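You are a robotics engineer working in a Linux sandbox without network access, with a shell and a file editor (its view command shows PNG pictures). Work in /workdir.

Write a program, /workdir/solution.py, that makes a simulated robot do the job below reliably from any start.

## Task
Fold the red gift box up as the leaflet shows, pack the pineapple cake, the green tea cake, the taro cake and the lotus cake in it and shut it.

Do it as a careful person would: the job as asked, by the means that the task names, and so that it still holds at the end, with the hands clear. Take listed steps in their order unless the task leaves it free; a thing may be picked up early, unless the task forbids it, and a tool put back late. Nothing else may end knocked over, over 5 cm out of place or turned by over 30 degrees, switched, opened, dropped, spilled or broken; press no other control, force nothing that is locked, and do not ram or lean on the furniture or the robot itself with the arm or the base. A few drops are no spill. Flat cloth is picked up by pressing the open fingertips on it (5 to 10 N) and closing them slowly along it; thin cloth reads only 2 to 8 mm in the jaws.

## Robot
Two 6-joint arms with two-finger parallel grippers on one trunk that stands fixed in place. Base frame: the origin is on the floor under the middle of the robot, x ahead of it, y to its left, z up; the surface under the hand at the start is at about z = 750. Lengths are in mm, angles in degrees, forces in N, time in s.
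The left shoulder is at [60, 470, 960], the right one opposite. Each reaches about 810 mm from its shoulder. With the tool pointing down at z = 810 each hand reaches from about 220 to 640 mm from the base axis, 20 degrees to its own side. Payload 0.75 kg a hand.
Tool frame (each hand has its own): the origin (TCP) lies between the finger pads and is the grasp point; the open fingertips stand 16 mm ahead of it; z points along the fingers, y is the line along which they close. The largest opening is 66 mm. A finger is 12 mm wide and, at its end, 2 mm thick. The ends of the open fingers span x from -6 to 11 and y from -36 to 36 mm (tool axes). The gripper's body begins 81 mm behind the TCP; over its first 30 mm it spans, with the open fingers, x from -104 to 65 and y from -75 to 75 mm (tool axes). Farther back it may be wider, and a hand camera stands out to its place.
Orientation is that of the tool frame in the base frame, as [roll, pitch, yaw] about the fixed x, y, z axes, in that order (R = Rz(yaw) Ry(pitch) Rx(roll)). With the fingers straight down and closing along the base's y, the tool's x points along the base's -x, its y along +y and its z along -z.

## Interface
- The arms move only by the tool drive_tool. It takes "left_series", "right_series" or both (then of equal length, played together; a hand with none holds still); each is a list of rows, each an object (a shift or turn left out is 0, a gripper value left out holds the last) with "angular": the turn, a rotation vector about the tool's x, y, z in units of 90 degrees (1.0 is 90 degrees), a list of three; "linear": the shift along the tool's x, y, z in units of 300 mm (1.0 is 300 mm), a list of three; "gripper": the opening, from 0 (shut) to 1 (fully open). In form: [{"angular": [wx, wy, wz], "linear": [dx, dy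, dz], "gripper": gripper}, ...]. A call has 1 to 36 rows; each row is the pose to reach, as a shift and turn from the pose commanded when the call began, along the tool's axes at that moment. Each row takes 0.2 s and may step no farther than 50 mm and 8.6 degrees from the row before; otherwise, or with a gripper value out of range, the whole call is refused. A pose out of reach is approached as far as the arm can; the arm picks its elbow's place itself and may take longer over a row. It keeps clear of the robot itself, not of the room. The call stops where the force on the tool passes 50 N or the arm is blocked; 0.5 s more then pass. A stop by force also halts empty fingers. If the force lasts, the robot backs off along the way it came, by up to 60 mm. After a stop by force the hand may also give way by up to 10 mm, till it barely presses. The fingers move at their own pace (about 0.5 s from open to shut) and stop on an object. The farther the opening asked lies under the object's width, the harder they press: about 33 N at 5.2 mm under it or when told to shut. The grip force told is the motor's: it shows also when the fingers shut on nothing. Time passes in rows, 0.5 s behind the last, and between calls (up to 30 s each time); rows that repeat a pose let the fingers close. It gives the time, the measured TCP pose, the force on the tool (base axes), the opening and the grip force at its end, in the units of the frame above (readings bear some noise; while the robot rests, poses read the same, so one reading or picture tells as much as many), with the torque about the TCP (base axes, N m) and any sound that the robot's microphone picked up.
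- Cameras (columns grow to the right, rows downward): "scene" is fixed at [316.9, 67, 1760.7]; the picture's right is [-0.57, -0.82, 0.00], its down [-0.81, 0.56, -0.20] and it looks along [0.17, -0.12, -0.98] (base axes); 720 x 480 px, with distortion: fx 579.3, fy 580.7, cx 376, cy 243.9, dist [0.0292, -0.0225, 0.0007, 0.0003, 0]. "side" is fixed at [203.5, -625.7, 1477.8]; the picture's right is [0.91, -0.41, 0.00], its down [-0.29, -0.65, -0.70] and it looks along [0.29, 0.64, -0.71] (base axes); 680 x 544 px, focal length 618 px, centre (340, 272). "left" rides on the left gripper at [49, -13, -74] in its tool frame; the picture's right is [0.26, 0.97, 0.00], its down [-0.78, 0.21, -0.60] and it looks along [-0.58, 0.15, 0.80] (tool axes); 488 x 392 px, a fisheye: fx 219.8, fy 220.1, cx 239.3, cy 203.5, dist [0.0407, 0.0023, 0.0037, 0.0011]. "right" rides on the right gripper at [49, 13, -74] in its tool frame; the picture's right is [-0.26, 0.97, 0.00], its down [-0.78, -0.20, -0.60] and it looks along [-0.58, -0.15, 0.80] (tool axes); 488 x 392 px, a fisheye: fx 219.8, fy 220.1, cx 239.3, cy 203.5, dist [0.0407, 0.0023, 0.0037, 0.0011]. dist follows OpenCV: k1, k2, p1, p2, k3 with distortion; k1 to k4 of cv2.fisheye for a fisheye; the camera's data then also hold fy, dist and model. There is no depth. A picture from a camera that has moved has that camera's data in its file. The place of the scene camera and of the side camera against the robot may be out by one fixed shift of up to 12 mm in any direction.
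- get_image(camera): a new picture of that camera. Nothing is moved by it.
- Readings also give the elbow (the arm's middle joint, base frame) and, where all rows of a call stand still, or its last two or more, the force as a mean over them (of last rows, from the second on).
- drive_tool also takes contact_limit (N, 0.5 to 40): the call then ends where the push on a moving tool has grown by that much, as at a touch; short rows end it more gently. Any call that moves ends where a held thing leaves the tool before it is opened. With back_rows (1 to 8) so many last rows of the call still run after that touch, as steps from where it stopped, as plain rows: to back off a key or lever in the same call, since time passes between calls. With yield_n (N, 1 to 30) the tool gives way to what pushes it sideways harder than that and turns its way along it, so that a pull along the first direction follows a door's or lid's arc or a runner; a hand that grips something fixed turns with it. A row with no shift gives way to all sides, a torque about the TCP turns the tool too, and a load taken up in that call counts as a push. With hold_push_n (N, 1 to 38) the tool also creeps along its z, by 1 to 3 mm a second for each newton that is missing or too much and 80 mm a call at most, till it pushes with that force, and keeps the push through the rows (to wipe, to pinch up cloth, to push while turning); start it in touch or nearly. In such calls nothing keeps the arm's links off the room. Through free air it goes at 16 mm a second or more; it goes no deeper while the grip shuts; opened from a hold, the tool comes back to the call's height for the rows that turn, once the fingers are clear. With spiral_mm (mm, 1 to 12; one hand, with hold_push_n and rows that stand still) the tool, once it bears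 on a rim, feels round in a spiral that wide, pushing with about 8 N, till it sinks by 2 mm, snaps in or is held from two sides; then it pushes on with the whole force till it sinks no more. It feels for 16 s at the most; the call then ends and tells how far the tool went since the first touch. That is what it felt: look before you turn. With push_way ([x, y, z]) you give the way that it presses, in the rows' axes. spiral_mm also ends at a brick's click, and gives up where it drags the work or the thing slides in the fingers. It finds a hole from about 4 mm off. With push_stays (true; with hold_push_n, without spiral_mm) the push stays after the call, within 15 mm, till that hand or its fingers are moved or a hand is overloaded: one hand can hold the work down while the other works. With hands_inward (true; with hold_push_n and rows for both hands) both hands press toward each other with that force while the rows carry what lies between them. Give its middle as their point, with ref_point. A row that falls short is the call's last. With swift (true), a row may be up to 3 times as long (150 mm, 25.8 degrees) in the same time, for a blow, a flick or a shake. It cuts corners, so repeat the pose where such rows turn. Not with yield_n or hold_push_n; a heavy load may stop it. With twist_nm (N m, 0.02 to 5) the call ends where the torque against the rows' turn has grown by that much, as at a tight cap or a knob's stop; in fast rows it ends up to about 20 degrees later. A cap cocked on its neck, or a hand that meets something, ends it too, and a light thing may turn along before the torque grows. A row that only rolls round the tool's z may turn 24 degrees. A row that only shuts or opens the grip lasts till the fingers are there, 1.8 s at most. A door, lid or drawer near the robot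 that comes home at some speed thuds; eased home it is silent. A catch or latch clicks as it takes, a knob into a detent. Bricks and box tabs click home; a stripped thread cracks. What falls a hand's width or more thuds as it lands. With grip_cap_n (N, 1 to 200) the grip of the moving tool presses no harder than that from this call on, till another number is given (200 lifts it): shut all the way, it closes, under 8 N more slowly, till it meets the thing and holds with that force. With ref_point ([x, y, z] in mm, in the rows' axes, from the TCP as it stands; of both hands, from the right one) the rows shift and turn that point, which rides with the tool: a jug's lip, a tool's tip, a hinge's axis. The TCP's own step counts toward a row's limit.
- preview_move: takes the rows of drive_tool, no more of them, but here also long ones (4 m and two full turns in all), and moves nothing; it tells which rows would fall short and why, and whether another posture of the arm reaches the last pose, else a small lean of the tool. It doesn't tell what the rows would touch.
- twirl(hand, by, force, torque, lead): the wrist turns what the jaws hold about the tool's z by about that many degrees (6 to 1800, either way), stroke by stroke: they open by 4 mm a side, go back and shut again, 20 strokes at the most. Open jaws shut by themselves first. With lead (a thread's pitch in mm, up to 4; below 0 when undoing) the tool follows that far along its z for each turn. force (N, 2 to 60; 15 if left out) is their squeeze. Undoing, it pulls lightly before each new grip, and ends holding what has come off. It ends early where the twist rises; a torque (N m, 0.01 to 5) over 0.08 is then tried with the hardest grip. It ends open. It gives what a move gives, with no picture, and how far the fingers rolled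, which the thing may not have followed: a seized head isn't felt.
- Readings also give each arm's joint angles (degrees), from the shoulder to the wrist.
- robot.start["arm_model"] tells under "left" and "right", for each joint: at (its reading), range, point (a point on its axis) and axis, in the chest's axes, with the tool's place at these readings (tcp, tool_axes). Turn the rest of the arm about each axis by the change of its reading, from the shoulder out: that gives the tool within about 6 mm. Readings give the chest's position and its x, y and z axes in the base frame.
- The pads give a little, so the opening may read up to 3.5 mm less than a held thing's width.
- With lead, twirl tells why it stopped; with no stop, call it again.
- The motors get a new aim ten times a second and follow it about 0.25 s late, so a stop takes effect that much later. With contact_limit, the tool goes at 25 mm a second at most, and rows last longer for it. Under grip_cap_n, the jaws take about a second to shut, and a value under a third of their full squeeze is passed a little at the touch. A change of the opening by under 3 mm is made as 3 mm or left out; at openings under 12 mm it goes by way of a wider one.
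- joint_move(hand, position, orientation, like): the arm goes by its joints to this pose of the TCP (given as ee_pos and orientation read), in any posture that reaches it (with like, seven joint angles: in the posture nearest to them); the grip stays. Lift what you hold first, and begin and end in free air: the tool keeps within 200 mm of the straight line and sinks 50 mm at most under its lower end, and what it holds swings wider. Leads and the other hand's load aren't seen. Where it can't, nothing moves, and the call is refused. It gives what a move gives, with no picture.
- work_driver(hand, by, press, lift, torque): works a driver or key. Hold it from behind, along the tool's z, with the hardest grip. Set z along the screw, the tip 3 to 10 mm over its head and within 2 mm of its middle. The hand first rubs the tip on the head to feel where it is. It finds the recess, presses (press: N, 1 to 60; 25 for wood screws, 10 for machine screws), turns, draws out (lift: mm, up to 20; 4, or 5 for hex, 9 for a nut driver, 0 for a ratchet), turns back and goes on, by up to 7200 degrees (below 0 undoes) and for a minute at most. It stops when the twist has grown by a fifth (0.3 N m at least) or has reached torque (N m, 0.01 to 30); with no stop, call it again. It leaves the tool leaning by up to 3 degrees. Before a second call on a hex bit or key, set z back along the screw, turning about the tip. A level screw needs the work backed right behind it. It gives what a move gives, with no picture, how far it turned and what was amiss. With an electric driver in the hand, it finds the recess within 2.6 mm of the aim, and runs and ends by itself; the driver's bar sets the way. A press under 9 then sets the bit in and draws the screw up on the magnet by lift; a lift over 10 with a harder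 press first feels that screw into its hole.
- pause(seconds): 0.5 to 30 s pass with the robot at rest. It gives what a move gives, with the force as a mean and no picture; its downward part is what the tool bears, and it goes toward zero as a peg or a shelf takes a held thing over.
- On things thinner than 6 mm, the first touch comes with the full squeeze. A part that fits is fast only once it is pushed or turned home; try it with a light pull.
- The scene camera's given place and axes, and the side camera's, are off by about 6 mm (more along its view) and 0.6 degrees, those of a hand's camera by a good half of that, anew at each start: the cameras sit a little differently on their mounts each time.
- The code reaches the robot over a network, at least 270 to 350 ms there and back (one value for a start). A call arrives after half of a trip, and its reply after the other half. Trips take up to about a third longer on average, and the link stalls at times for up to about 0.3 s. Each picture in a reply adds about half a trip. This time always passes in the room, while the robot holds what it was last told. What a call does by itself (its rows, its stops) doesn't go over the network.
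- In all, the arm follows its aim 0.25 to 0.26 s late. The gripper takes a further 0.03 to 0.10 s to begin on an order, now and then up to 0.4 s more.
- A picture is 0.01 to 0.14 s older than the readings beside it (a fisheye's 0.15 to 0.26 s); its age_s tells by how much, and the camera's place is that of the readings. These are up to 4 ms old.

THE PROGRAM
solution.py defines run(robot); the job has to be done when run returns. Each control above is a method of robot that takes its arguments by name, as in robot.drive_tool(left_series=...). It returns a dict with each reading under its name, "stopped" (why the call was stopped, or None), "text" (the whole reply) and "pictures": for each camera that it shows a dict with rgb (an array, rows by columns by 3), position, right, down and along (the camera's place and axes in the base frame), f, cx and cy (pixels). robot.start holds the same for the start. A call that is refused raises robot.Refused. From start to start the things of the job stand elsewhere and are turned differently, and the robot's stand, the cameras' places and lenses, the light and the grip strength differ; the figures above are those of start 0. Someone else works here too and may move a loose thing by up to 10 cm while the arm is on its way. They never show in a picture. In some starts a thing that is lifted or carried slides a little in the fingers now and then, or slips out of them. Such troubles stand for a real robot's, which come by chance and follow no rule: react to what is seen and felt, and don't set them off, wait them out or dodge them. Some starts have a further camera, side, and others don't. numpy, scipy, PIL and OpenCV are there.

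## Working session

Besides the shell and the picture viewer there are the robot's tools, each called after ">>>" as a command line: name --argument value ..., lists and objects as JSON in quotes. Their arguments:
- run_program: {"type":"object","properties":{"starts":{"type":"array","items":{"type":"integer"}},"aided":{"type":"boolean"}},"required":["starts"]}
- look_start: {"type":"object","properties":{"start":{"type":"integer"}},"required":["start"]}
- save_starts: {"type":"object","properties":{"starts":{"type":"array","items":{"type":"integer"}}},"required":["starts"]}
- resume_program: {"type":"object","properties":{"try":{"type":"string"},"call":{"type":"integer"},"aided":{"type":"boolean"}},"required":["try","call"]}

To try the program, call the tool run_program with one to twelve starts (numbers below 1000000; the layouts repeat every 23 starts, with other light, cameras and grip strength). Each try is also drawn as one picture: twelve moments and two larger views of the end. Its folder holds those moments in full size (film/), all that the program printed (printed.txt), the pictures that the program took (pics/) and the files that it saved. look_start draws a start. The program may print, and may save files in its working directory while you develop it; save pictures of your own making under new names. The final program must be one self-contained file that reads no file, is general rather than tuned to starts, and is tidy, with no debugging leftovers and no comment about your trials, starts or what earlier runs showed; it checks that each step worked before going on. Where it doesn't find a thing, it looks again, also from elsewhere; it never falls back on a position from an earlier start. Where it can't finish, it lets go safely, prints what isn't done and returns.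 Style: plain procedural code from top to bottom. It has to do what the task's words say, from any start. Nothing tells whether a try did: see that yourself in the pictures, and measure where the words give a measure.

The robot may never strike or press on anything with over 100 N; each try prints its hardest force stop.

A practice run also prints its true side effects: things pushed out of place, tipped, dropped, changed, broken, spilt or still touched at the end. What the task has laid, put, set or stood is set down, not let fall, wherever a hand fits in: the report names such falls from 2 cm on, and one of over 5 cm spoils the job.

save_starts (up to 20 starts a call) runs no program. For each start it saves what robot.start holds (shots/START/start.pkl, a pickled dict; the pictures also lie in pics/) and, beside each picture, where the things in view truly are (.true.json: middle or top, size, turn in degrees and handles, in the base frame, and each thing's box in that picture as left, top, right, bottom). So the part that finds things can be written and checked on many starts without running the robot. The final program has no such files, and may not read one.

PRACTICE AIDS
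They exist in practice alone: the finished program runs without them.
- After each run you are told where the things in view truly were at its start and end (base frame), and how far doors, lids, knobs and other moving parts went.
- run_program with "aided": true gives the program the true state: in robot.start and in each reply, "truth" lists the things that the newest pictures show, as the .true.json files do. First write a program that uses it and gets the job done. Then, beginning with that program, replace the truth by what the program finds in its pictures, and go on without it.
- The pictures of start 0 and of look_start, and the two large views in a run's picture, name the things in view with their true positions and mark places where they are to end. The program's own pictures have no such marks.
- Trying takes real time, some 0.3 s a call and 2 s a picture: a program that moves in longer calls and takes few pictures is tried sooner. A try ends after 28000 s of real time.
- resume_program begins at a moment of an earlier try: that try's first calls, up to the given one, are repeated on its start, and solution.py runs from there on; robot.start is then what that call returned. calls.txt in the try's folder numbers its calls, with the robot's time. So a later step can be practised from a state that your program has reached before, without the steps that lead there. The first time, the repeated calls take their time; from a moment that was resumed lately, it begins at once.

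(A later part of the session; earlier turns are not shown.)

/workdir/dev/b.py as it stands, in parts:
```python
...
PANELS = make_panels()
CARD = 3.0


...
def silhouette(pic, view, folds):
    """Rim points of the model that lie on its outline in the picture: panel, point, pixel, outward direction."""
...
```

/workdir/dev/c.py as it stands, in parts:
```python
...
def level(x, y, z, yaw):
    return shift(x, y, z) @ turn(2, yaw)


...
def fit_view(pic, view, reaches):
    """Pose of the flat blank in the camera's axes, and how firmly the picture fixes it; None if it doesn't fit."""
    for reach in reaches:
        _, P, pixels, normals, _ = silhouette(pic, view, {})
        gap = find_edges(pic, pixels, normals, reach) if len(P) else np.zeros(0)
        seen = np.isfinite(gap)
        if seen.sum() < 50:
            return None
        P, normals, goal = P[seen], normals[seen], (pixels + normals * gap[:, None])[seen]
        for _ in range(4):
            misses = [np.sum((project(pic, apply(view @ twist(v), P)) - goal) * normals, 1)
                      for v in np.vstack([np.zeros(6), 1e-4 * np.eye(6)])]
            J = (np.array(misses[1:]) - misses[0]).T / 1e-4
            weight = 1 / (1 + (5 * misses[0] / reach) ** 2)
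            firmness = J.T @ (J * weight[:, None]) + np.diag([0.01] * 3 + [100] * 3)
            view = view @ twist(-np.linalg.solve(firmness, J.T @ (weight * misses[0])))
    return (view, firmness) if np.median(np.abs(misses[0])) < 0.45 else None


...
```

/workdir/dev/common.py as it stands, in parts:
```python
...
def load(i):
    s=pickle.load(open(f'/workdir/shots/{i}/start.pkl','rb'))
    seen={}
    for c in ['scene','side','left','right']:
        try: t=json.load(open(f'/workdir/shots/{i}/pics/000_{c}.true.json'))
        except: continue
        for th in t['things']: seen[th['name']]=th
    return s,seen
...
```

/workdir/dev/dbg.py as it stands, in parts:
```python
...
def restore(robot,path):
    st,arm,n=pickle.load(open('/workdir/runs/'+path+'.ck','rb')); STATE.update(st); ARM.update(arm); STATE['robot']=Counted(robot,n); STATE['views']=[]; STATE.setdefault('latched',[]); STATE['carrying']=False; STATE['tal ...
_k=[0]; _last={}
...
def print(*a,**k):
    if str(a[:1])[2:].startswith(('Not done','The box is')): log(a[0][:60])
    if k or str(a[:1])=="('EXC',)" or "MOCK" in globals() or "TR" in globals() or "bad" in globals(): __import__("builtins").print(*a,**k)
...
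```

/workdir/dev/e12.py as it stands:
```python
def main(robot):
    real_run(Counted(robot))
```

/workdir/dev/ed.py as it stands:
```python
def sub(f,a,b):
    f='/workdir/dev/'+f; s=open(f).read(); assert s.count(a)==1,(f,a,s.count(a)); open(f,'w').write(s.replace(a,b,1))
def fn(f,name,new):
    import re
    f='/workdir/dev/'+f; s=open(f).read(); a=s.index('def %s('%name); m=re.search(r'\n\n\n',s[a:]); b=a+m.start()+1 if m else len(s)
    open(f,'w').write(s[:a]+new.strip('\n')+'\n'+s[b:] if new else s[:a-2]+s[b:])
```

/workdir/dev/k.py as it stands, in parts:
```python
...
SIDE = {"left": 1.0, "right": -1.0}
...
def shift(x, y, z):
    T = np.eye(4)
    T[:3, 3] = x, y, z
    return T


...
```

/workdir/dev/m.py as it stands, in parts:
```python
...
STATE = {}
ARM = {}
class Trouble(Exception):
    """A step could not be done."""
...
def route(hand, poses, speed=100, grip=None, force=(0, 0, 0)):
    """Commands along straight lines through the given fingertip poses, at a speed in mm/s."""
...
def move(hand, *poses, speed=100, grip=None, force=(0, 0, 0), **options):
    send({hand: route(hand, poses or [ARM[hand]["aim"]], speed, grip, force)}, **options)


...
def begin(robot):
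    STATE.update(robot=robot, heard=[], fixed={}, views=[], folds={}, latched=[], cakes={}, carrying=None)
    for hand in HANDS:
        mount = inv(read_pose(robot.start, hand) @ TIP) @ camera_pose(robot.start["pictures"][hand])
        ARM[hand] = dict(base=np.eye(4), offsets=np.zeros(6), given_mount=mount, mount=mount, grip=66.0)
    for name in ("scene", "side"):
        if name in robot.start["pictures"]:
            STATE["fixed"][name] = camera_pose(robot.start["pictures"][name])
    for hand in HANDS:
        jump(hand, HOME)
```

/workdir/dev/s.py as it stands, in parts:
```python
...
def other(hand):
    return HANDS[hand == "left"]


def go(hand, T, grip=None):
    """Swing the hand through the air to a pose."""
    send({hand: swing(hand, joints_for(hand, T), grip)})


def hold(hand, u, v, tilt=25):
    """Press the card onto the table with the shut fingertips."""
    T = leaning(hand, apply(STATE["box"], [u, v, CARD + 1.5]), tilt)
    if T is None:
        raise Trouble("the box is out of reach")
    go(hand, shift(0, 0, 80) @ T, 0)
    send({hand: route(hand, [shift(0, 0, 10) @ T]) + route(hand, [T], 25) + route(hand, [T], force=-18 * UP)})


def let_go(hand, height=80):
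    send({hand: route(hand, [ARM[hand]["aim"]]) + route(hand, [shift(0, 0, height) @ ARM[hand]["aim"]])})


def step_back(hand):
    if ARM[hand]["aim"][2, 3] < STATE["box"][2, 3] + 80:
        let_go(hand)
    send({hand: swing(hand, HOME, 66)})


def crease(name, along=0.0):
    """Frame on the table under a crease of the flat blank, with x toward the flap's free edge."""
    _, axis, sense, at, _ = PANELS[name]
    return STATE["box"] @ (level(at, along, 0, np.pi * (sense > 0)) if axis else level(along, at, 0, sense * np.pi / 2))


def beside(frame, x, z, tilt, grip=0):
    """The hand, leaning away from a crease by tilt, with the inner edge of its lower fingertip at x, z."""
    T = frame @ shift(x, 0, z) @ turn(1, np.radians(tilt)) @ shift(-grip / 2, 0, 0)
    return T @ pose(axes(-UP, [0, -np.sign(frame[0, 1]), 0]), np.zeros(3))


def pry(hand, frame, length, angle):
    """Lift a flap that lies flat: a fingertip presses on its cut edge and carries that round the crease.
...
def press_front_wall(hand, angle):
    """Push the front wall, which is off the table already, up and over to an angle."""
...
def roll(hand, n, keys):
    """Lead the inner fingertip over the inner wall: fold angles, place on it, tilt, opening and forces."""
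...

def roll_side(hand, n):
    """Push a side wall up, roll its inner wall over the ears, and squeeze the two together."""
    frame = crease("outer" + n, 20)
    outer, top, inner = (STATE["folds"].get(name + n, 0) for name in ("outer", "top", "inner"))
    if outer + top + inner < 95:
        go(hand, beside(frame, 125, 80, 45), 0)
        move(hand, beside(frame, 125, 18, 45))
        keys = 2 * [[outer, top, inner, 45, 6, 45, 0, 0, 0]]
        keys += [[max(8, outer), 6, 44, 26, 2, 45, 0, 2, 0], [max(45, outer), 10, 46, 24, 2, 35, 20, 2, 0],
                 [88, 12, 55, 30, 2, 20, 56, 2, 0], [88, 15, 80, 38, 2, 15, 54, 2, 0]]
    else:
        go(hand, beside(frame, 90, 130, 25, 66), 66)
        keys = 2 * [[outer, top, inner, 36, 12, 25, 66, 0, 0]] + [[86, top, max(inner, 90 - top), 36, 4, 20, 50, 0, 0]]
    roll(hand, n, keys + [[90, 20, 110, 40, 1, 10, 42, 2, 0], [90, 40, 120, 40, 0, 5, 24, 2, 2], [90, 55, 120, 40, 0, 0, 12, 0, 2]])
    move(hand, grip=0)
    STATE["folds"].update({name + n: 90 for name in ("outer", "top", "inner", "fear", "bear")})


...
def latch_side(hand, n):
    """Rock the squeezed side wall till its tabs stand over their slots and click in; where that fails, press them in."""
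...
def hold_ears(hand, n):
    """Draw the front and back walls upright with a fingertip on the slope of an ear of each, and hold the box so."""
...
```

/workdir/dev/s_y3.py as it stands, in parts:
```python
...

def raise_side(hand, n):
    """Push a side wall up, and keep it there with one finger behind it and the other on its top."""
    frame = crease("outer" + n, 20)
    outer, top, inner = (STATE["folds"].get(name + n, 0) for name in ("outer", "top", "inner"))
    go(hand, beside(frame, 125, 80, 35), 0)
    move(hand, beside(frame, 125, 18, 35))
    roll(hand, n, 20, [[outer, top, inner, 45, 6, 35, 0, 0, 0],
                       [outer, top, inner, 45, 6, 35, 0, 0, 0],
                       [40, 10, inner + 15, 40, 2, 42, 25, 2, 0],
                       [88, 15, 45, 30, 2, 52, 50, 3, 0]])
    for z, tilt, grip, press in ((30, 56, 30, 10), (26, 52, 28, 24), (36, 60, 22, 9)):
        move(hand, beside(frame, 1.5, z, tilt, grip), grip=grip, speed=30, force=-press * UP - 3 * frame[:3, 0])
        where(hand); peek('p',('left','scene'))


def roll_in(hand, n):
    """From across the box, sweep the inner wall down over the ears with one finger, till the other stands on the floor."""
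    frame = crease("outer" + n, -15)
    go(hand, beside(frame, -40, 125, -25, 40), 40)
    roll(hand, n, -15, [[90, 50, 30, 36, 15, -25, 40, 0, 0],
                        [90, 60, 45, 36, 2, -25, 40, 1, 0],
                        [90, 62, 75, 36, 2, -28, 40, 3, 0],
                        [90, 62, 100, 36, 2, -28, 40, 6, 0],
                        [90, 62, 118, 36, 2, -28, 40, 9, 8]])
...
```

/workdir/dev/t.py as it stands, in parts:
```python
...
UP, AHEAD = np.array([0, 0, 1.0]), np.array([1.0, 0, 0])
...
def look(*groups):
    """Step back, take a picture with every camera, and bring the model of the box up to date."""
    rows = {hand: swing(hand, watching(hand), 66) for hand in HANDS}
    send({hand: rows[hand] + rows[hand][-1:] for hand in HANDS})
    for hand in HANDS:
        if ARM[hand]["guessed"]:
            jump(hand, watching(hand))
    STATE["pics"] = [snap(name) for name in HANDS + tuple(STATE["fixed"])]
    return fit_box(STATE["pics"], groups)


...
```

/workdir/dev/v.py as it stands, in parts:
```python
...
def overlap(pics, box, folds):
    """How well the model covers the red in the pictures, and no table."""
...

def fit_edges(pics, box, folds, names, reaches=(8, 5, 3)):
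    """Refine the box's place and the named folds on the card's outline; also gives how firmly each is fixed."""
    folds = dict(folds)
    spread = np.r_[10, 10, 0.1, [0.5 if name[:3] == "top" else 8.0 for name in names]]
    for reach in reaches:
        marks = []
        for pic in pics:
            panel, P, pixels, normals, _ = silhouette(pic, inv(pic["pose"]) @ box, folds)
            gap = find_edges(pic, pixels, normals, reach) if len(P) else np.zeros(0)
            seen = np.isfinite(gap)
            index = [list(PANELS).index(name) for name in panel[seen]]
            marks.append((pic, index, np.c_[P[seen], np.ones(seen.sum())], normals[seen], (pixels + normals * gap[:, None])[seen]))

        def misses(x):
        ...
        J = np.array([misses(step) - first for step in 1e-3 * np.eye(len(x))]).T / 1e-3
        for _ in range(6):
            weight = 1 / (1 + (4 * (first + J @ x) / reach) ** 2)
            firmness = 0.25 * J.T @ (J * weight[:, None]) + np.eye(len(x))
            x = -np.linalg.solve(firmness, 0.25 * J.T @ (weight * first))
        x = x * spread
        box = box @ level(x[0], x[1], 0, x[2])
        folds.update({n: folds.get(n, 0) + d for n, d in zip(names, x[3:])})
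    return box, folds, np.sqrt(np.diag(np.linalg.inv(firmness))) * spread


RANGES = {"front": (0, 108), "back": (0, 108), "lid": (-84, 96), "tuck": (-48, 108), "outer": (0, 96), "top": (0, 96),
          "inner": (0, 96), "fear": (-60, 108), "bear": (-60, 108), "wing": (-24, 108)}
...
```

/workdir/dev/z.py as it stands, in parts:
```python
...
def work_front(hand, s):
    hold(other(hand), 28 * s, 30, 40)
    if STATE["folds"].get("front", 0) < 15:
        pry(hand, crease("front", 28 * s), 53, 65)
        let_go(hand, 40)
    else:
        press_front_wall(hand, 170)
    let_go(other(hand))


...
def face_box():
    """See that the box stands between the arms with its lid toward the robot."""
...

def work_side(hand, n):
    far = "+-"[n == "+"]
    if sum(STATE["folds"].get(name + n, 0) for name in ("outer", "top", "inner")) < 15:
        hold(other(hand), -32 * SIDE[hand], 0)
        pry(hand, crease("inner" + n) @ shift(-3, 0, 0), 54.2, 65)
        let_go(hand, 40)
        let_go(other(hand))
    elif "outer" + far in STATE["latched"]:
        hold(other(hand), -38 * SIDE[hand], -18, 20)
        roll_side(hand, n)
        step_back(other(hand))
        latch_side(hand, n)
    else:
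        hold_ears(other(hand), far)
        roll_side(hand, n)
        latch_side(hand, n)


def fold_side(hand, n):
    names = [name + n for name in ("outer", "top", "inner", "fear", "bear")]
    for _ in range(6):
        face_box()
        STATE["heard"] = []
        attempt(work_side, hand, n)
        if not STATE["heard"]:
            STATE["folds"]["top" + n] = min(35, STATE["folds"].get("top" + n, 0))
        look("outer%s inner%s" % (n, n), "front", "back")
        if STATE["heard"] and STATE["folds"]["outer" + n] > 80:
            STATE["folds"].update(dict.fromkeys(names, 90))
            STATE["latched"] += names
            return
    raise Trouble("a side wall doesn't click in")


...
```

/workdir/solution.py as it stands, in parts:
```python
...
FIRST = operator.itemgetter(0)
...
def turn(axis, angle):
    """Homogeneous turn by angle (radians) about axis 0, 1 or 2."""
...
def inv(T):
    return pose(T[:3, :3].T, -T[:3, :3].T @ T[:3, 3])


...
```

```bash
cd /workdir/dev; python3 - <<'E'
from ed import *
fn('s.py','roll_side','''def raise_side(hand, n):
    """Get the shut fingertips well under a side's lifted end, and push the side up against the ears."""
    frame = crease("outer" + n, 20)
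    go(hand, beside(frame, 125, 80, 45), 0)
    move(hand, beside(frame, 125, 18, 45))
    keys = 2 * [[STATE["folds"][name + n] for name in ("outer", "top", "inner")] + [45, 6, 45, 0, 0, 0]]
    roll(hand, n, keys + [[8, 6, 44, 26, 2, 45, 0, 2, 0], [45, 10, 46, 24, 2, 35, 0, 2, 0], [92, 12, 55, 28, 2, 20, 0, 2, 0],
                          [92, 15, 70, 32, 2, 20, 0, 2, 0], [40, 8, 30, 32, 8, 35, 0, 0, 0]])
    move(hand, ARM[hand]["aim"] @ shift(0, 0, -50))


def roll_side(hand, n):
    """Roll a side's inner wall over the ears, and squeeze it together with the outer wall."""
    outer, top, inner = (STATE["folds"][name + n] for name in ("outer", "top", "inner"))
    go(hand, beside(crease("outer" + n, 20), 90, 130, 28, -60), 60)
    keys = 2 * [[outer, top, inner, 34, 12, 28, 60, 0, 0]] + [[88, 12, max(58, top + inner), 34, 2, 20, 60, 2, 0]]
    roll(hand, n, keys + [[88, 15, max(80, top + inner), 38, 2, 15, 54, 2, 0], [90, 20, 110, 40, 1, 10, 42, 2, 0],
                          [90, 40, 120, 40, 0, 5, 24, 2, 2], [90, 55, 120, 40, 0, 0, 12, 0, 2]])
    move(hand, grip=0)
    if not 6 < STATE["reply"][hand + "_grip_width"] < 24:
        raise Trouble("the side wall isn't in the fingers")
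    STATE["folds"].update({name + n: 90 for name in ("outer", "top", "inner", "fear", "bear")})
''')
fn('z.py','work_side','''def work_side(hand, n):
    holder, far = other(hand), "+-"[n == "+"]
    angles = [STATE["folds"][name + n] for name in ("outer", "top", "inner")]
    if angles[0] < 25:
        hold(holder, -32 * SIDE[hand], 0)
        if sum(angles) < 12:
            pry(hand, crease("inner" + n) @ shift(-3, 0, 0), 54.2, 76)
            let_go(hand, 40)
        else:
            raise_side(hand, n)
        let_go(holder)
    elif "outer" + far in STATE["latched"]:
        hold(holder, -38 * SIDE[hand], -18, 20)
        roll_side(hand, n)
        step_back(holder)
        latch_side(hand, n)
    else:
        hold_ears(holder, far)
        roll_side(hand, n)
        latch_side(hand, n)
''')
sub('z.py','''    for _ in range(6):
        face_box()''','''    for _ in range(9):
        face_box()''')
sub('s.py','route(hand, [T], force=-18 * UP)})','route(hand, [T], force=-23 * UP)})')
sub('z.py','press_front_wall(hand, 170)','press_front_wall(hand, 165)')
sub('m.py','folds={}, latched','folds=collections.defaultdict(float), latched')
E
grep -n 'folds"\]\.get\|folds\.get\|dict(folds)\|dict(STATE\["folds\|folds=\|for name in folds' k.py b.py m.py c.py v.py t.py s.py p.py l.py z.py | cut -c1-150; grep -h "^look" ../runs/08[14]*/log.txt | awk '{print $2}' | sort | uniq -c | tr '\n' ' '; grep -A1 "^look 0.[0-6]" ../runs/084*/log.txt | cut -d/ -f3- | cut -c1-150 | head -24
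```

```text
b.py:45:        frames[name] = frames[parent] @ shift(*p) @ turn(axis, sense * np.radians(folds.get(name, 0))) @ shift(*-p)
m.py:193:    STATE.update(robot=robot, heard=[], fixed={}, views=[], folds=collections.defaultdict(float), latched=[], cakes={}, carrying=None)
v.py:31:    folds = dict(folds)
v.py:44:            frames = np.array(list(panel_frames({**folds, **{n: folds.get(n, 0) + d for n, d in zip(names, x[3:])}}).values()))
v.py:57:        folds.update({n: folds.get(n, 0) + d for n, d in zip(names, x[3:])})
v.py:67:    box, folds = STATE["box"], dict(STATE["folds"])
v.py:72:            old = [folds.get(name, 0) for name in names]
v.py:82:    STATE["box"], STATE["folds"], STATE["doubt"] = fit_edges(pics, box, folds, [name for name in folds if name not in STATE["latched"]])
l.py:23:    start, end = min(STATE["folds"].get(name, 0), 70) - 28, 157
z.py:65:    if STATE["folds"].get("front", 0) < 15:
z.py:74:    if STATE["folds"].get("back", 0) + STATE["folds"].get("lid", 0) < 17:
z.py:161:            STATE["folds"]["top" + n] = min(35, STATE["folds"].get("top" + n, 0))
z.py:187:        wings = [(hand, name) for hand, name in zip(HANDS, ("wing+", "wing-")) if folds.get(name, 0) < 72]
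      1 0.55       2 0.57       1 0.59       1 0.60       1 0.61       1 0.62       2 0.63       4 0.64       2 0.65       5 0.67       1 0.68       1 0.70       2 0.71       3 0.72       5 0.75       1 0.77       3 0.78       3 0.79       1 0.80       9 0.81      11 0.82      11 0.83       8 0.84      27 0.85      28 0.86      15 0.87       9 0.88       7 0.89 084_start2/log.txt:look 0.57 (1s) box [334.  128.6 741.1] 109.9 moved [129.2  72.7  19.6] back=60 bear+=90 bear-=85 fear+=92 fear-=90 front=20 inner+=
084_start2/log.txt-#11 look: back=69 bear+=48 inner+=78 lid=-44 outer+=7 wing+=-6 wing-=-59 | box 318 57 743 14 t0
--
084_start2/log.txt:look 0.65 (0s) box [395.   34.  741.1] 101.6 moved [34.  12.  11.6] back=55 bear+=86 bear-=85 fear+=92 fear-=90 front=38 inner+=37 
084_start2/log.txt-#12 look: front=52 lid=-41 wing-=-40 | box 323 -49 743 -25 t0
--
084_start2/log.txt:look 0.64 (0s) box [369.3  14.2 741.1] 96.2 moved [14.2 37.7  6.2] back=60 bear+=86 bear-=85 fear+=100 fear-=89 front=22 inner+=41 
084_start2/log.txt-#13 look: back=56 front=58 lid=-50 wing-=-37 | box 284 -65 756 -36 t14
--
084_start2/log.txt:look 0.63 (0s) box [360.5   6.2 741.1] 97.7 moved [ 6.2 46.5  7.7] back=56 bear+=86 bear-=85 fear+=113 fear-=89 front=22 inner+=27 
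084_start2/log.txt-#14 look: front=62 | box 281 -74 756 -39 t14
--
084_start2/log.txt:look 0.63 (0s) box [372.6  -0.9 741.1] 90.4 moved [-0.9 34.4  0.4] back=51 bear+=85 bear-=85 fear+=125 fear-=89 front=18 inner+=44 
084_start2/log.txt-#15 look: front=64 | box 279 -73 756 -45 t14
--
084_start20/log.txt:look 0.68 (0s) box [414.1   3.5 756.7] 89.1 moved [-0.3 -0.3  0.1] back=88 bear+=90 bear-=90 fear+=90 fear-=90 front=91 inner+=90 
084_start20/log.txt-#26 look:  | box 412 6 757 89 t0
--
084_start20/log.txt:look 0.67 (0s) box [428.8  25.5 756.7] 89.1 moved [ 0.5  1.2 -0.9] back=88 bear+=90 bear-=90 fear+=90 fear-=90 front=91 inner+=90 
084_start20/log.txt-#27 look:  | box 427 28 757 89 t0
--
084_start20/log.txt:look 0.64 (0s) box [428.1  22.8 756.7] 88.1 moved [-2.7  0.7 -1. ] back=89 bear+=90 bear-=90 fear+=90 fear-=90 front=91 inner+=90 
084_start20/log.txt-#28 look: wing+=89 | box 426 25 757 88 t0
--
```

```bash
cd /workdir/dev; python3 - <<'E'
from ed import *
import re
sub('m.py','folds=collections.defaultdict(float), latched=[]','folds=dict(FLAT), loose=set()')
sub('b.py','CARD = 3.0\n','FLAT = dict.fromkeys(PANELS, 0.0)\nCARD = 3.0\n')
sub('c.py','silhouette(pic, view, {})','silhouette(pic, view, FLAT)')
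for f in ('b.py','v.py','l.py','z.py','s.py'):
    s=open(f).read(); s=re.sub(r'(folds(?:"\])?)\.get\(([^,]+), 0\)',r'\1[\2]',s); open(f,'w').write(s)
fn('v.py','fit_box','''def climb(pics, box, folds, step):
    """Shift and turn the model by steps for as long as it fits the better for it."""
    for _ in range(12):
        tries = [box] + [box @ level(x, y, 0, w / 150) for x, y, w in step * np.vstack([np.eye(3), -np.eye(3)])]
        best = np.argmax([overlap(pics, T, folds) for T in tries])
        if best == 0:
            break
        box = tries[best]
    return box


def fit_box(pics, box, groups):
    """Bring the model into line with the pictures; each group names folds that are searched for together."""
    folds = dict(STATE["folds"])
    for step in (12, 6, 3):
        for names in map(str.split, groups):
            ranges = [np.arange(*RANGES[name.strip("+-")], 6.0 * len(names)) if step > 3 else folds[name] + np.arange(-6, 7, 3)
                      for name in names]
            old = [folds[name] for name in names]
            best = max(itertools.product(*ranges),
                       key=lambda new: overlap(pics, box, {**folds, **dict(zip(names, new))}) - 2e-5 * np.abs(np.subtract(new, old)).sum())
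            folds.update(zip(names, best))
        box = climb(pics, box, folds, step)
    box, folds = fit_edges(pics, box, folds, sorted(STATE["loose"]))
    return overlap(pics, box, folds), box, folds


def update_box(pics, groups):
    """Fit the box where it should be; if it fits poorly there, search for it all round."""
    STATE["loose"].update(*map(str.split, groups))
    fit = fit_box(pics, STATE["box"], groups)
    if fit[0] < 0.78:
        folds = STATE["folds"]
        starts = [climb(pics, climb(pics, STATE["box"] @ turn(2, yaw), folds, 48), folds, 24) for yaw in np.radians(range(0, 360, 30))]
        starts.sort(key=lambda T: -overlap(pics, T, folds))
        elsewhere = max((fit_box(pics, T, groups) for T in starts[:3]), key=FIRST)
        if elsewhere[0] > fit[0] + 0.02:
            fit = elsewhere
    STATE["box"], STATE["folds"] = fit[1:]
    return fit[0]
''')
sub('v.py','''    """Refine the box's place and the named folds on the card's outline; also gives how firmly each is fixed."""''','''    """Refine the box's place and the named folds on the card's outline."""''')
sub('v.py','[0.5 if name[:3] == "top" else 8.0 for name in names]]','[8.0] * len(names)]')
sub('v.py','return box, folds, np.sqrt(np.diag(np.linalg.inv(firmness))) * spread','return box, folds')
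sub('v.py','def fit_edges(pics, box, folds, names, reaches=(8, 5, 3)):','def fit_edges(pics, box, folds, names):')
sub('v.py','''    for reach in reaches:
        marks''','''    for reach in (8, 5, 3):
        marks''')
sub('t.py','return fit_box(STATE["pics"], groups)','return update_box(STATE["pics"], groups)')
sub('z.py','elif "outer" + far in STATE["latched"]:','elif STATE["folds"]["outer" + far] > 80:')
sub('z.py','STATE["latched"] += names','STATE["loose"] -= set(names)')
sub('dbg.py',"STATE.setdefault('latched',[]);","STATE.setdefault('loose',{n for n in STATE['folds'] if n not in STATE.get('latched',[]) and n[:3]!='top'}); STATE['folds']={**FLAT,**STATE['folds']};")
E
./mk.sh e12.py; cat > an13.py <<'E'
exec(open('/workdir/solution.py').read()); bad=1
import sys
pics,T,st,_,(before,groups)=pickle.load(open('/workdir/runs/%s/pk%02d.pkl'%(sys.argv[1],int(sys.argv[2])),'rb'))
STATE.update(box=before[0],folds={**FLAT,**before[1]},loose={n for n,a in before[1].items() if a and a!=90 and n[:3]!='top'})
t=time.time(); r=update_box(pics,groups); B=STATE['box']
print('%.2f %.0fs'%(r,time.time()-t),B[:2,3],np.degrees(np.arctan2(B[1,0],B[0,0])).round(),{n:round(a) for n,a in STATE['folds'].items() if a})
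E
python3 an13.py 084_start2 11
```

```text
0.81 2s [325.5  56.9] 14.0 {'front': 53, 'back': 68, 'lid': -44, 'tuck': 5, 'outer+': 3, 'top+': 35, 'inner+': 46, 'fear+': 90, 'bear+': 90, 'fear-': 78, 'bear-': 81}
```

>>> run_program --starts '[16,2,12,1]' --aided true

```text
start 16: the program ran to its end; ended at 494 s after 240 calls; force stops 0; side effects: gift box is still touched; picture: runs/085_start16/film.png
truly, at the start (base frame, mm): red gift box middle [389.0, 74.0, 755.0], turned -69.0 degrees; pineapple cake middle [522.0, 362.0, 764.0], turned -121.0 degrees; red gift box inside top [393.0, 75.0, 756.0], turned -69.0 degrees; green tea cake middle [572.0, 295.0, 764.0], turned 176.0 degrees; taro cake middle [611.0, -94.0, 764.0], turned 42.0 degrees; lotus cake middle [655.0, -180.0, 764.0], turned 140.0 degrees; red gift box left back ear middle [424.0, 204.0, 755.0], turned to 0.0 degrees (shut 90.0, open 0.0); red gift box left inner wall middle [326.0, 236.0, 755.0], turned to 0.0 degrees (shut 90.0, open 0.0); red gift box left wall top middle [337.0, 209.0, 755.0], turned to 0.0 degrees (shut 90.0, open 0.0); red gift box left outer wall middle [347.0, 181.0, 755.0], turned to -0.0 degrees (shut 90.0, open 0.0); red gift box left lid wing middle [504.0, 221.0, 755.0], turned to 0.0 degrees (shut 90.0, open 0.0); red gift box left front ear middle [276.0, 146.0, 755.0], turned to -0.0 degrees (shut 90.0, open 0.0); red gift box back wall middle [464.0, 103.0, 755.0], turned to -0.0 degrees (shut 90.0, open 0.0); red gift box lid middle [538.0, 131.0, 755.0], turned to -0.0 degrees (shut 90.0, open 0.0); red gift box front wall middle [314.0, 45.0, 755.0], turned to 0.0 degrees (shut 90.0, open 0.0); red gift box tuck flap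 middle [608.0, 159.0, 755.0], turned to -0.0 degrees (shut 90.0, open 0.0)
truly, at the end (base frame, mm): red gift box middle [402.0, -3.0, 755.0], turned 90.0 degrees; pineapple cake middle [522.0, 362.0, 764.0], turned -121.0 degrees; red gift box inside top [398.0, -3.0, 756.0], turned 90.0 degrees; green tea cake middle [341.0, 403.0, 764.0], turned 176.0 degrees; taro cake middle [393.0, -340.0, 764.0], turned 72.0 degrees; lotus cake middle [655.0, -180.0, 764.0], turned 140.0 degrees; red gift box right inner wall middle [403.0, 168.0, 772.0], turned to 12.0 degrees (shut 90.0, open 0.0); red gift box left back ear middle [362.0, -91.0, 787.0], turned to 83.7 degrees (shut 90.0, open 0.0); red gift box left front ear middle [441.0, -93.0, 786.0], turned to 79.6 degrees (shut 90.0, open 0.0); red gift box front wall middle [464.0, -3.0, 780.0], turned to 74.1 degrees (shut 90.0, open 0.0); red gift box back wall middle [339.0, -3.0, 780.0], turned to 70.1 degrees (shut 90.0, open 0.0); red gift box left outer wall middle [402.0, -118.0, 755.0], turned to 0.0 degrees (shut 90.0, open 0.0); red gift box right wall top middle [403.0, 141.0, 762.0], turned to 4.0 degrees (shut 90.0, open 0.0); red gift box left wall top middle [402.0, -148.0, 755.0], turned to -0.0 degrees (shut 90.0, open 0.0); red gift box right outer wall middle [403.0, 112.0, 758.0], turned to 6.6 degrees (shut 90.0, open 0.0); red gift box right back ear middle [362.0, 84.0, 787.0], turned to 85.0 degrees (shut 90.0, open 0.0)
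truly, parts that move: red gift box left back ear turns from 90 (shut) to 0 (open) degrees: 0 at the start, -34.6 to 162.6 on the way, 83.7 at the end; red gift box left inner wall turns from 90 (shut) to 0 (open) degrees: 0 at the start, 0 to 0 on the way, -0 at the end; red gift box left wall top turns from 90 (shut) to 0 (open) degrees: 0 at the start, 0 to 0 on the way, -0 at the end; red gift box left outer wall turns from 90 (shut) to 0 (open) degrees: -0 at the start, -0 to 0.2 on the way, 0 at the end; red gift box left lid wing turns from 90 (shut) to 0 (open) degrees: 0 at the start, 0 to 6.4 on the way, 0.9 at the end; red gift box left front ear turns from 90 (shut) to 0 (open) degrees: -0 at the start, -60.2 to 155.8 on the way, 79.6 at the end; red gift box back wall turns from 90 (shut) to 0 (open) degrees: -0 at the start, -0 to 160.1 on the way, 70.1 at the end; red gift box lid turns from 90 (shut) to 0 (open) degrees: -0 at the start, -99.2 to 34.3 on the way, -44.8 at the end
EXC

start 2: the program ran to its end; ended at 512 s after 256 calls; force stops 0; side effects: gift box is still touched; picture: runs/085_start2/film.png
truly, at the start (base frame, mm): red gift box middle [396.0, 18.0, 743.0], turned -35.0 degrees; pineapple cake middle [324.0, 535.0, 752.0], turned -56.0 degrees; red gift box inside top [398.0, 21.0, 744.0], turned -35.0 degrees; green tea cake middle [367.0, 406.0, 752.0], turned -96.0 degrees; taro cake middle [414.0, -206.0, 752.0], turned 29.0 degrees; lotus cake middle [595.0, -188.0, 752.0], turned 42.0 degrees; red gift box left lid wing middle [411.0, 205.0, 743.0], turned to 0.0 degrees (shut 90.0, open 0.0); red gift box left back ear middle [353.0, 145.0, 743.0], turned to 0.0 degrees (shut 90.0, open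 0.0); red gift box front wall middle [349.0, -47.0, 743.0], turned to 0.0 degrees (shut 90.0, open 0.0); red gift box right front ear middle [438.0, -109.0, 743.0], turned to -0.0 degrees (shut 90.0, open 0.0); red gift box left wall top middle [278.0, 102.0, 743.0], turned to 0.0 degrees (shut 90.0, open 0.0); red gift box left inner wall middle [254.0, 119.0, 743.0], turned to 0.0 degrees (shut 90.0, open 0.0); red gift box left outer wall middle [302.0, 85.0, 743.0], turned to -0.0 degrees (shut 90.0, open 0.0); red gift box left front ear middle [262.0, 16.0, 743.0], turned to -0.0 degrees (shut 90.0, open 0.0); red gift box lid middle [488.0, 148.0, 743.0], turned to -0.0 degrees (shut 90.0, open 0.0); red gift box back wall middle [443.0, 84.0, 743.0], turned to -0.0 degrees (shut 90.0, open 0.0)
truly, at the end (base frame, mm): red gift box middle [399.0, 2.0, 743.0], turned 90.0 degrees; pineapple cake middle [324.0, 535.0, 752.0], turned -56.0 degrees; red gift box inside top [395.0, 2.0, 744.0], turned 90.0 degrees; green tea cake middle [367.0, 406.0, 752.0], turned -96.0 degrees; taro cake middle [329.0, -336.0, 752.0], turned 30.0 degrees; lotus cake middle [482.0, -299.0, 752.0], turned 43.0 degrees; red gift box right inner wall middle [399.0, 171.0, 758.0], turned to 36.0 degrees (shut 90.0, open 0.0); red gift box left front ear middle [437.0, -88.0, 773.0], turned to 78.3 degrees (shut 90.0, open 0.0); red gift box left back ear middle [356.0, -86.0, 775.0], turned to 82.5 degrees (shut 90.0, open 0.0); red gift box front wall middle [460.0, 1.0, 768.0], turned to 73.0 degrees (shut 90.0, open 0.0); red gift box back wall middle [334.0, 2.0, 767.0], turned to 67.7 degrees (shut 90.0, open 0.0); red gift box left outer wall middle [398.0, -113.0, 743.0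], turned to 0.0 degrees (shut 90.0, open 0.0); red gift box right wall top middle [399.0, 147.0, 743.0], turned to 0.3 degrees (shut 90.0, open 0.0); red gift box left wall top middle [398.0, -143.0, 743.0], turned to 0.0 degrees (shut 90.0, open 0.0); red gift box right outer wall middle [399.0, 117.0, 743.0], turned to 0.0 degrees (shut 90.0, open 0.0); red gift box right back ear middle [357.0, 89.0, 775.0], turned to 84.6 degrees (shut 90.0, open 0.0)
truly, parts that move: red gift box left lid wing turns from 90 (shut) to 0 (open) degrees: 0 at the start, 0 to 1.2 on the way, 1.2 at the end; red gift box left back ear turns from 90 (shut) to 0 (open) degrees: 0 at the start, -33.9 to 161 on the way, 82.5 at the end; red gift box front wall turns from 90 (shut) to 0 (open) degrees: 0 at the start, 0 to 150.7 on the way, 73 at the end; red gift box right front ear turns from 90 (shut) to 0 (open) degrees: -0 at the start, -38.3 to 156 on the way, 79.9 at the end; red gift box left wall top turns from 90 (shut) to 0 (open) degrees: 0 at the start, 0 to 0 on the way, 0 at the end; red gift box left inner wall turns from 90 (shut) to 0 (open) degrees: 0 at the start, 0 to 0 on the way, 0 at the end; red gift box left outer wall turns from 90 (shut) to 0 (open) degrees: -0 at the start, -0 to 0.4 on the way, 0 at the end; red gift box left front ear turns from 90 (shut) to 0 (open) degrees: -0 at the start, -38.3 to 153.5 on the way, 78.3 at the end
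EXC

start 12: the program ran to its end; ended at 697 s after 370 calls; force stops 0; side effects: gift box is still touched; picture: runs/085_start12/film.png
truly, at the start (base frame, mm): red gift box middle [402.0, 71.0, 747.0], turned -165.0 degrees; pineapple cake middle [416.0, 259.0, 757.0], turned -19.0 degrees; red gift box inside top [403.0, 67.0, 749.0], turned -165.0 degrees; green tea cake middle [322.0, 255.0, 757.0], turned -136.0 degrees; taro cake middle [494.0, -397.0, 757.0], turned 37.0 degrees; lotus cake middle [283.0, -105.0, 757.0], turned 113.0 degrees; red gift box front wall middle [381.0, 149.0, 747.0], turned to 0.0 degrees (shut 90.0, open 0.0); red gift box right back ear middle [318.0, -34.0, 747.0], turned to 0.0 degrees (shut 90.0, open 0.0); red gift box right lid wing middle [351.0, -109.0, 747.0], turned to 0.0 degrees (shut 90.0, open 0.0); red gift box left front ear middle [485.0, 176.0, 747.0], turned to -0.0 degrees (shut 90.0, open 0.0); red gift box right front ear middle [276.0, 119.0, 747.0], turned to -0.0 degrees (shut 90.0, open 0.0); red gift box right wall top middle [262.0, 33.0, 747.0], turned to 0.0 degrees (shut 90.0, open 0.0); red gift box right inner wall middle [234.0, 25.0, 747.0], turned to 0.0 degrees (shut 90.0, open 0.0); red gift box right outer wall middle [291.0, 41.0, 747.0], turned to -0.0 degrees (shut 90.0, open 0.0); red gift box left outer wall middle [513.0, 102.0, 747.0], turned to -0.0 degrees (shut 90.0, open 0.0); red gift box back wall middle [423.0, -7.0, 747.0], turned to -0.0 degrees (shut 90.0, open 0.0)
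truly, at the end (base frame, mm): red gift box middle [404.0, -1.0, 747.0], turned 91.0 degrees; pineapple cake middle [459.0, 336.0, 757.0], turned -18.0 degrees; red gift box inside top [400.0, -1.0, 749.0], turned 91.0 degrees; green tea cake middle [338.0, 334.0, 757.0], turned -136.0 degrees; taro cake middle [494.0, -397.0, 757.0], turned 37.0 degrees; lotus cake middle [339.0, -337.0, 757.0], turned 113.0 degrees; red gift box right inner wall middle [402.0, 168.0, 763.0], turned to 36.5 degrees (shut 90.0, open 0.0); red gift box left front ear middle [444.0, -89.0, 778.0], turned to 79.4 degrees (shut 90.0, open 0.0); red gift box left back ear middle [363.0, -89.0, 779.0], turned to 83.7 degrees (shut 90.0, open 0.0); red gift box front wall middle [465.0, 0.0, 772.0], turned to 74.0 degrees (shut 90.0, open 0.0); red gift box back wall middle [340.0, -1.0, 772.0], turned to 67.8 degrees (shut 90.0, open 0.0); red gift box left outer wall middle [405.0, -116.0, 747.0], turned to 0.4 degrees (shut 90.0, open 0.0); red gift box right wall top middle [402.0, 144.0, 747.0], turned to 0.7 degrees (shut 90.0, open 0.0); red gift box left wall top middle [406.0, -145.0, 748.0], turned to 0.2 degrees (shut 90.0, open 0.0); red gift box right outer wall middle [403.0, 114.0, 747.0], turned to -0.0 degrees (shut 90.0, open 0.0); red gift box right back ear middle [361.0, 86.0, 779.0], turned to 84.8 degrees (shut 90.0, open 0.0)
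truly, parts that move: red gift box front wall turns from 90 (shut) to 0 (open) degrees: 0 at the start, 0 to 152.1 on the way, 74 at the end; red gift box right back ear turns from 90 (shut) to 0 (open) degrees: 0 at the start, -33.9 to 164.2 on the way, 84.8 at the end; red gift box right lid wing turns from 90 (shut) to 0 (open) degrees: 0 at the start, -0.2 to 1.3 on the way, 0.3 at the end; red gift box left front ear turns from 90 (shut) to 0 (open) degrees: -0 at the start, -42.4 to 155.2 on the way, 79.4 at the end; red gift box right front ear turns from 90 (shut) to 0 (open) degrees: -0 at the start, -42.4 to 154.5 on the way, 78.8 at the end; red gift box right wall top turns from 90 (shut) to 0 (open) degrees: 0 at the start, 0 to 0.7 on the way, 0.7 at the end; red gift box right inner wall turns from 90 (shut) to 0 (open) degrees: 0 at the start, 0 to 36.5 on the way, 36.5 at the end; red gift box right outer wall turns from 90 (shut) to 0 (open) degrees: -0 at the start, -0 to -0 on the way, -0 at the end
EXC

start 1: the program ran to its end; ended at 676 s after 335 calls; force stops 0; side effects: gift box is still touched; picture: runs/085_start1/film.png
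truly, at the start (base frame, mm): red gift box middle [420.0, 152.0, 755.0], turned -68.0 degrees; pineapple cake middle [378.0, 407.0, 765.0], turned 60.0 degrees; red gift box inside top [423.0, 154.0, 757.0], turned -68.0 degrees; green tea cake middle [504.0, 407.0, 765.0], turned 59.0 degrees; taro cake middle [389.0, -126.0, 765.0], turned 23.0 degrees; lotus cake middle [570.0, -81.0, 765.0], turned 90.0 degrees; red gift box left inner wall middle [356.0, 314.0, 755.0], turned to 0.0 degrees (shut 90.0, open 0.0); red gift box left wall top middle [367.0, 287.0, 755.0], turned to 0.0 degrees (shut 90.0, open 0.0); red gift box right front ear middle [386.0, 22.0, 755.0], turned to -0.0 degrees (shut 90.0, open 0.0); red gift box left outer wall middle [378.0, 259.0, 755.0], turned to -0.0 degrees (shut 90.0, open 0.0); red gift box left front ear middle [306.0, 224.0, 755.0], turned to -0.0 degrees (shut 90.0, open 0.0); red gift box front wall middle [345.0, 123.0, 755.0], turned to 0.0 degrees (shut 90.0, open 0.0); red gift box left back ear middle [454.0, 282.0, 755.0], turned to 0.0 degrees (shut 90.0, open 0.0); red gift box right outer wall middle [462.0, 45.0, 755.0], turned to -0.0 degrees (shut 90.0, open 0.0); red gift box right wall top middle [473.0, 17.0, 755.0], turned to 0.0 degrees (shut 90.0, open 0.0); red gift box right inner wall middle [484.0, -10.0, 755.0], turned to 0.0 degrees (shut 90.0, open 0.0)
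truly, at the end (base frame, mm): red gift box middle [404.0, -1.0, 755.0], turned 90.0 degrees; pineapple cake middle [339.0, 442.0, 765.0], turned 60.0 degrees; red gift box inside top [400.0, -1.0, 757.0], turned 90.0 degrees; green tea cake middle [368.0, 545.0, 765.0], turned 59.0 degrees; taro cake middle [366.0, -335.0, 765.0], turned 23.0 degrees; lotus cake middle [486.0, -297.0, 765.0], turned 91.0 degrees; red gift box right inner wall middle [405.0, 168.0, 771.0], turned to 34.9 degrees (shut 90.0, open 0.0); red gift box left front ear middle [443.0, -91.0, 787.0], turned to 78.2 degrees (shut 90.0, open 0.0); red gift box left back ear middle [361.0, -89.0, 787.0], turned to 81.8 degrees (shut 90.0, open 0.0); red gift box front wall middle [466.0, -1.0, 780.0], turned to 72.1 degrees (shut 90.0, open 0.0); red gift box back wall middle [340.0, 0.0, 780.0], turned to 68.6 degrees (shut 90.0, open 0.0); red gift box left outer wall middle [403.0, -116.0, 756.0], turned to 0.1 degrees (shut 90.0, open 0.0); red gift box right wall top middle [405.0, 144.0, 756.0], turned to 0.9 degrees (shut 90.0, open 0.0); red gift box left wall top middle [402.0, -146.0, 756.0], turned to 0.0 degrees (shut 90.0, open 0.0); red gift box right outer wall middle [405.0, 114.0, 756.0], turned to 0.0 degrees (shut 90.0, open 0.0); red gift box right back ear middle [363.0, 86.0, 787.0], turned to 85.0 degrees (shut 90.0, open 0.0)
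truly, parts that move: red gift box left inner wall turns from 90 (shut) to 0 (open) degrees: 0 at the start, 0 to 0 on the way, -0 at the end; red gift box left wall top turns from 90 (shut) to 0 (open) degrees: 0 at the start, 0 to 0 on the way, 0 at the end; red gift box right front ear turns from 90 (shut) to 0 (open) degrees: -0 at the start, -35.9 to 155.7 on the way, 79.7 at the end; red gift box left outer wall turns from 90 (shut) to 0 (open) degrees: -0 at the start, -0 to 0.5 on the way, 0.1 at the end; red gift box left front ear turns from 90 (shut) to 0 (open) degrees: -0 at the start, -35.9 to 153.1 on the way, 78.2 at the end; red gift box front wall turns from 90 (shut) to 0 (open) degrees: 0 at the start, 0 to 150 on the way, 72.1 at the end; red gift box left back ear turns from 90 (shut) to 0 (open) degrees: 0 at the start, -32.6 to 159 on the way, 81.8 at the end; red gift box right outer wall turns from 90 (shut) to 0 (open) degrees: -0 at the start, -0 to 0.6 on the way, 0 at the end
EXC
```

```bash
cd /workdir/dev; tail -9 ../runs/085_start2/log.txt | cut -c1-200; cat mock.py
```

```text
  File "solution.py", line 1020, in roll
    F = panel_frames({"outer" + n: outer, "top" + n: top, "inner" + n: inner})["inner" + n]
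        ~~~~~~~~~~~~^^^^^^^^^^^^^^^^^^^^^^^^^^^^^^^^^^^^^^^^^^^^^^^^^^^^^^^^^^
  File "solution.py", line 165, in panel_frames
    frames[name] = frames[parent] @ shift(*p) @ turn(axis, sense * np.radians(folds[name])) @ shift(*-p)
                                                                              ~~~~~^^^^^^
KeyError: 'front'

CHECKPOINT end call 256
import os,sys
os.makedirs('/tmp/mock',exist_ok=True); os.chdir('/tmp/mock')
exec(open('/workdir/solution.py').read()); exec(open('/workdir/dev/geo.py').read())
MOCK=True
class Mock:
    start={}
    def drive_tool(s,**k): return {'stopped':None,'text':''}
    pause=drive_tool
def note(r):
    for h in HANDS: ARM[h]['q']=ARM[h]['wanted']; r[h+'_contact_force']=[0,0,0]; r[h+'_grip_width']=max(2,ARM[h]['grip'])
    STATE['reply']=r
    return r
_send=send; _cf=command_for; _Q={}; _ims=[]
def command_for(h,T,f):
    C=_cf(h,T,f); _Q[C.tobytes()]=ARM[h]['wanted']; return C
def send(commands,**o):
    n=max(map(len,commands.values())); worst={}
    for i in sorted(set(range(0,n,2))|{n-1}):
        S={}
        for h in HANDS:
            if h in commands: C,g=commands[h][min(i,len(commands[h])-1)]; S[h]=arm_solids(h,_Q[C.tobytes()],g)
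            else: S[h]=arm_solids(h,ARM[h]['wanted'],ARM[h]['grip'])
        res={'hands':(gap(S['left'],S['right']),10)}
        for h in commands:
            res['plat '+h]=(gap(S[h],PLAT),25)
            body=[s for s in S[h] if not s[0].startswith('fing')]
            res['table '+h]=(min((round(apply(T,s[0])[:,2].min()-STATE['box'][2,3]),k) for k,T,s in body),26)
            res['box '+h]=(gap(body,box_solids(STATE['folds'])),5)
            if any(f.name in('look','go') for f in traceback.extract_stack()): res['fing '+h]=(gap(S[h],box_solids(STATE['folds'])),10)
        for k,(g,lim) in res.items():
            if g[0]<lim and g<worst.get(k,(1e9,)): worst[k]=g+(f'{i+1}/{n}',)
    if worst: print('  WARN',[f'{f.name}:{f.lineno}' for f in traceback.extract_stack()[1:-1] if f.name not in('move',)],worst)
    _send(commands,**o)
log=print; checkpoint=lambda n:0; where=lambda *a:0
def peek(l,*a):
    if 'v' in sys.argv: print(l,*[np.degrees(ARM[h]['q']).round() for h in HANDS])
    if l in sys.argv:
        S=sum((arm_solids(h,ARM[h]['wanted'],ARM[h]['grip']) for h in HANDS),[])+box_solids(STATE['folds'])
        _ims.append(np.hstack([draw(S,e) for e in ([0,0,1],[0,-1,.25],[1,.1,.3])]))
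try: main(Mock()); print('mock ok')
except Exception: print(traceback.format_exc()[-900:])
if _ims: cv2.imwrite('/workdir/v/mock.png',np.vstack(_ims))
```

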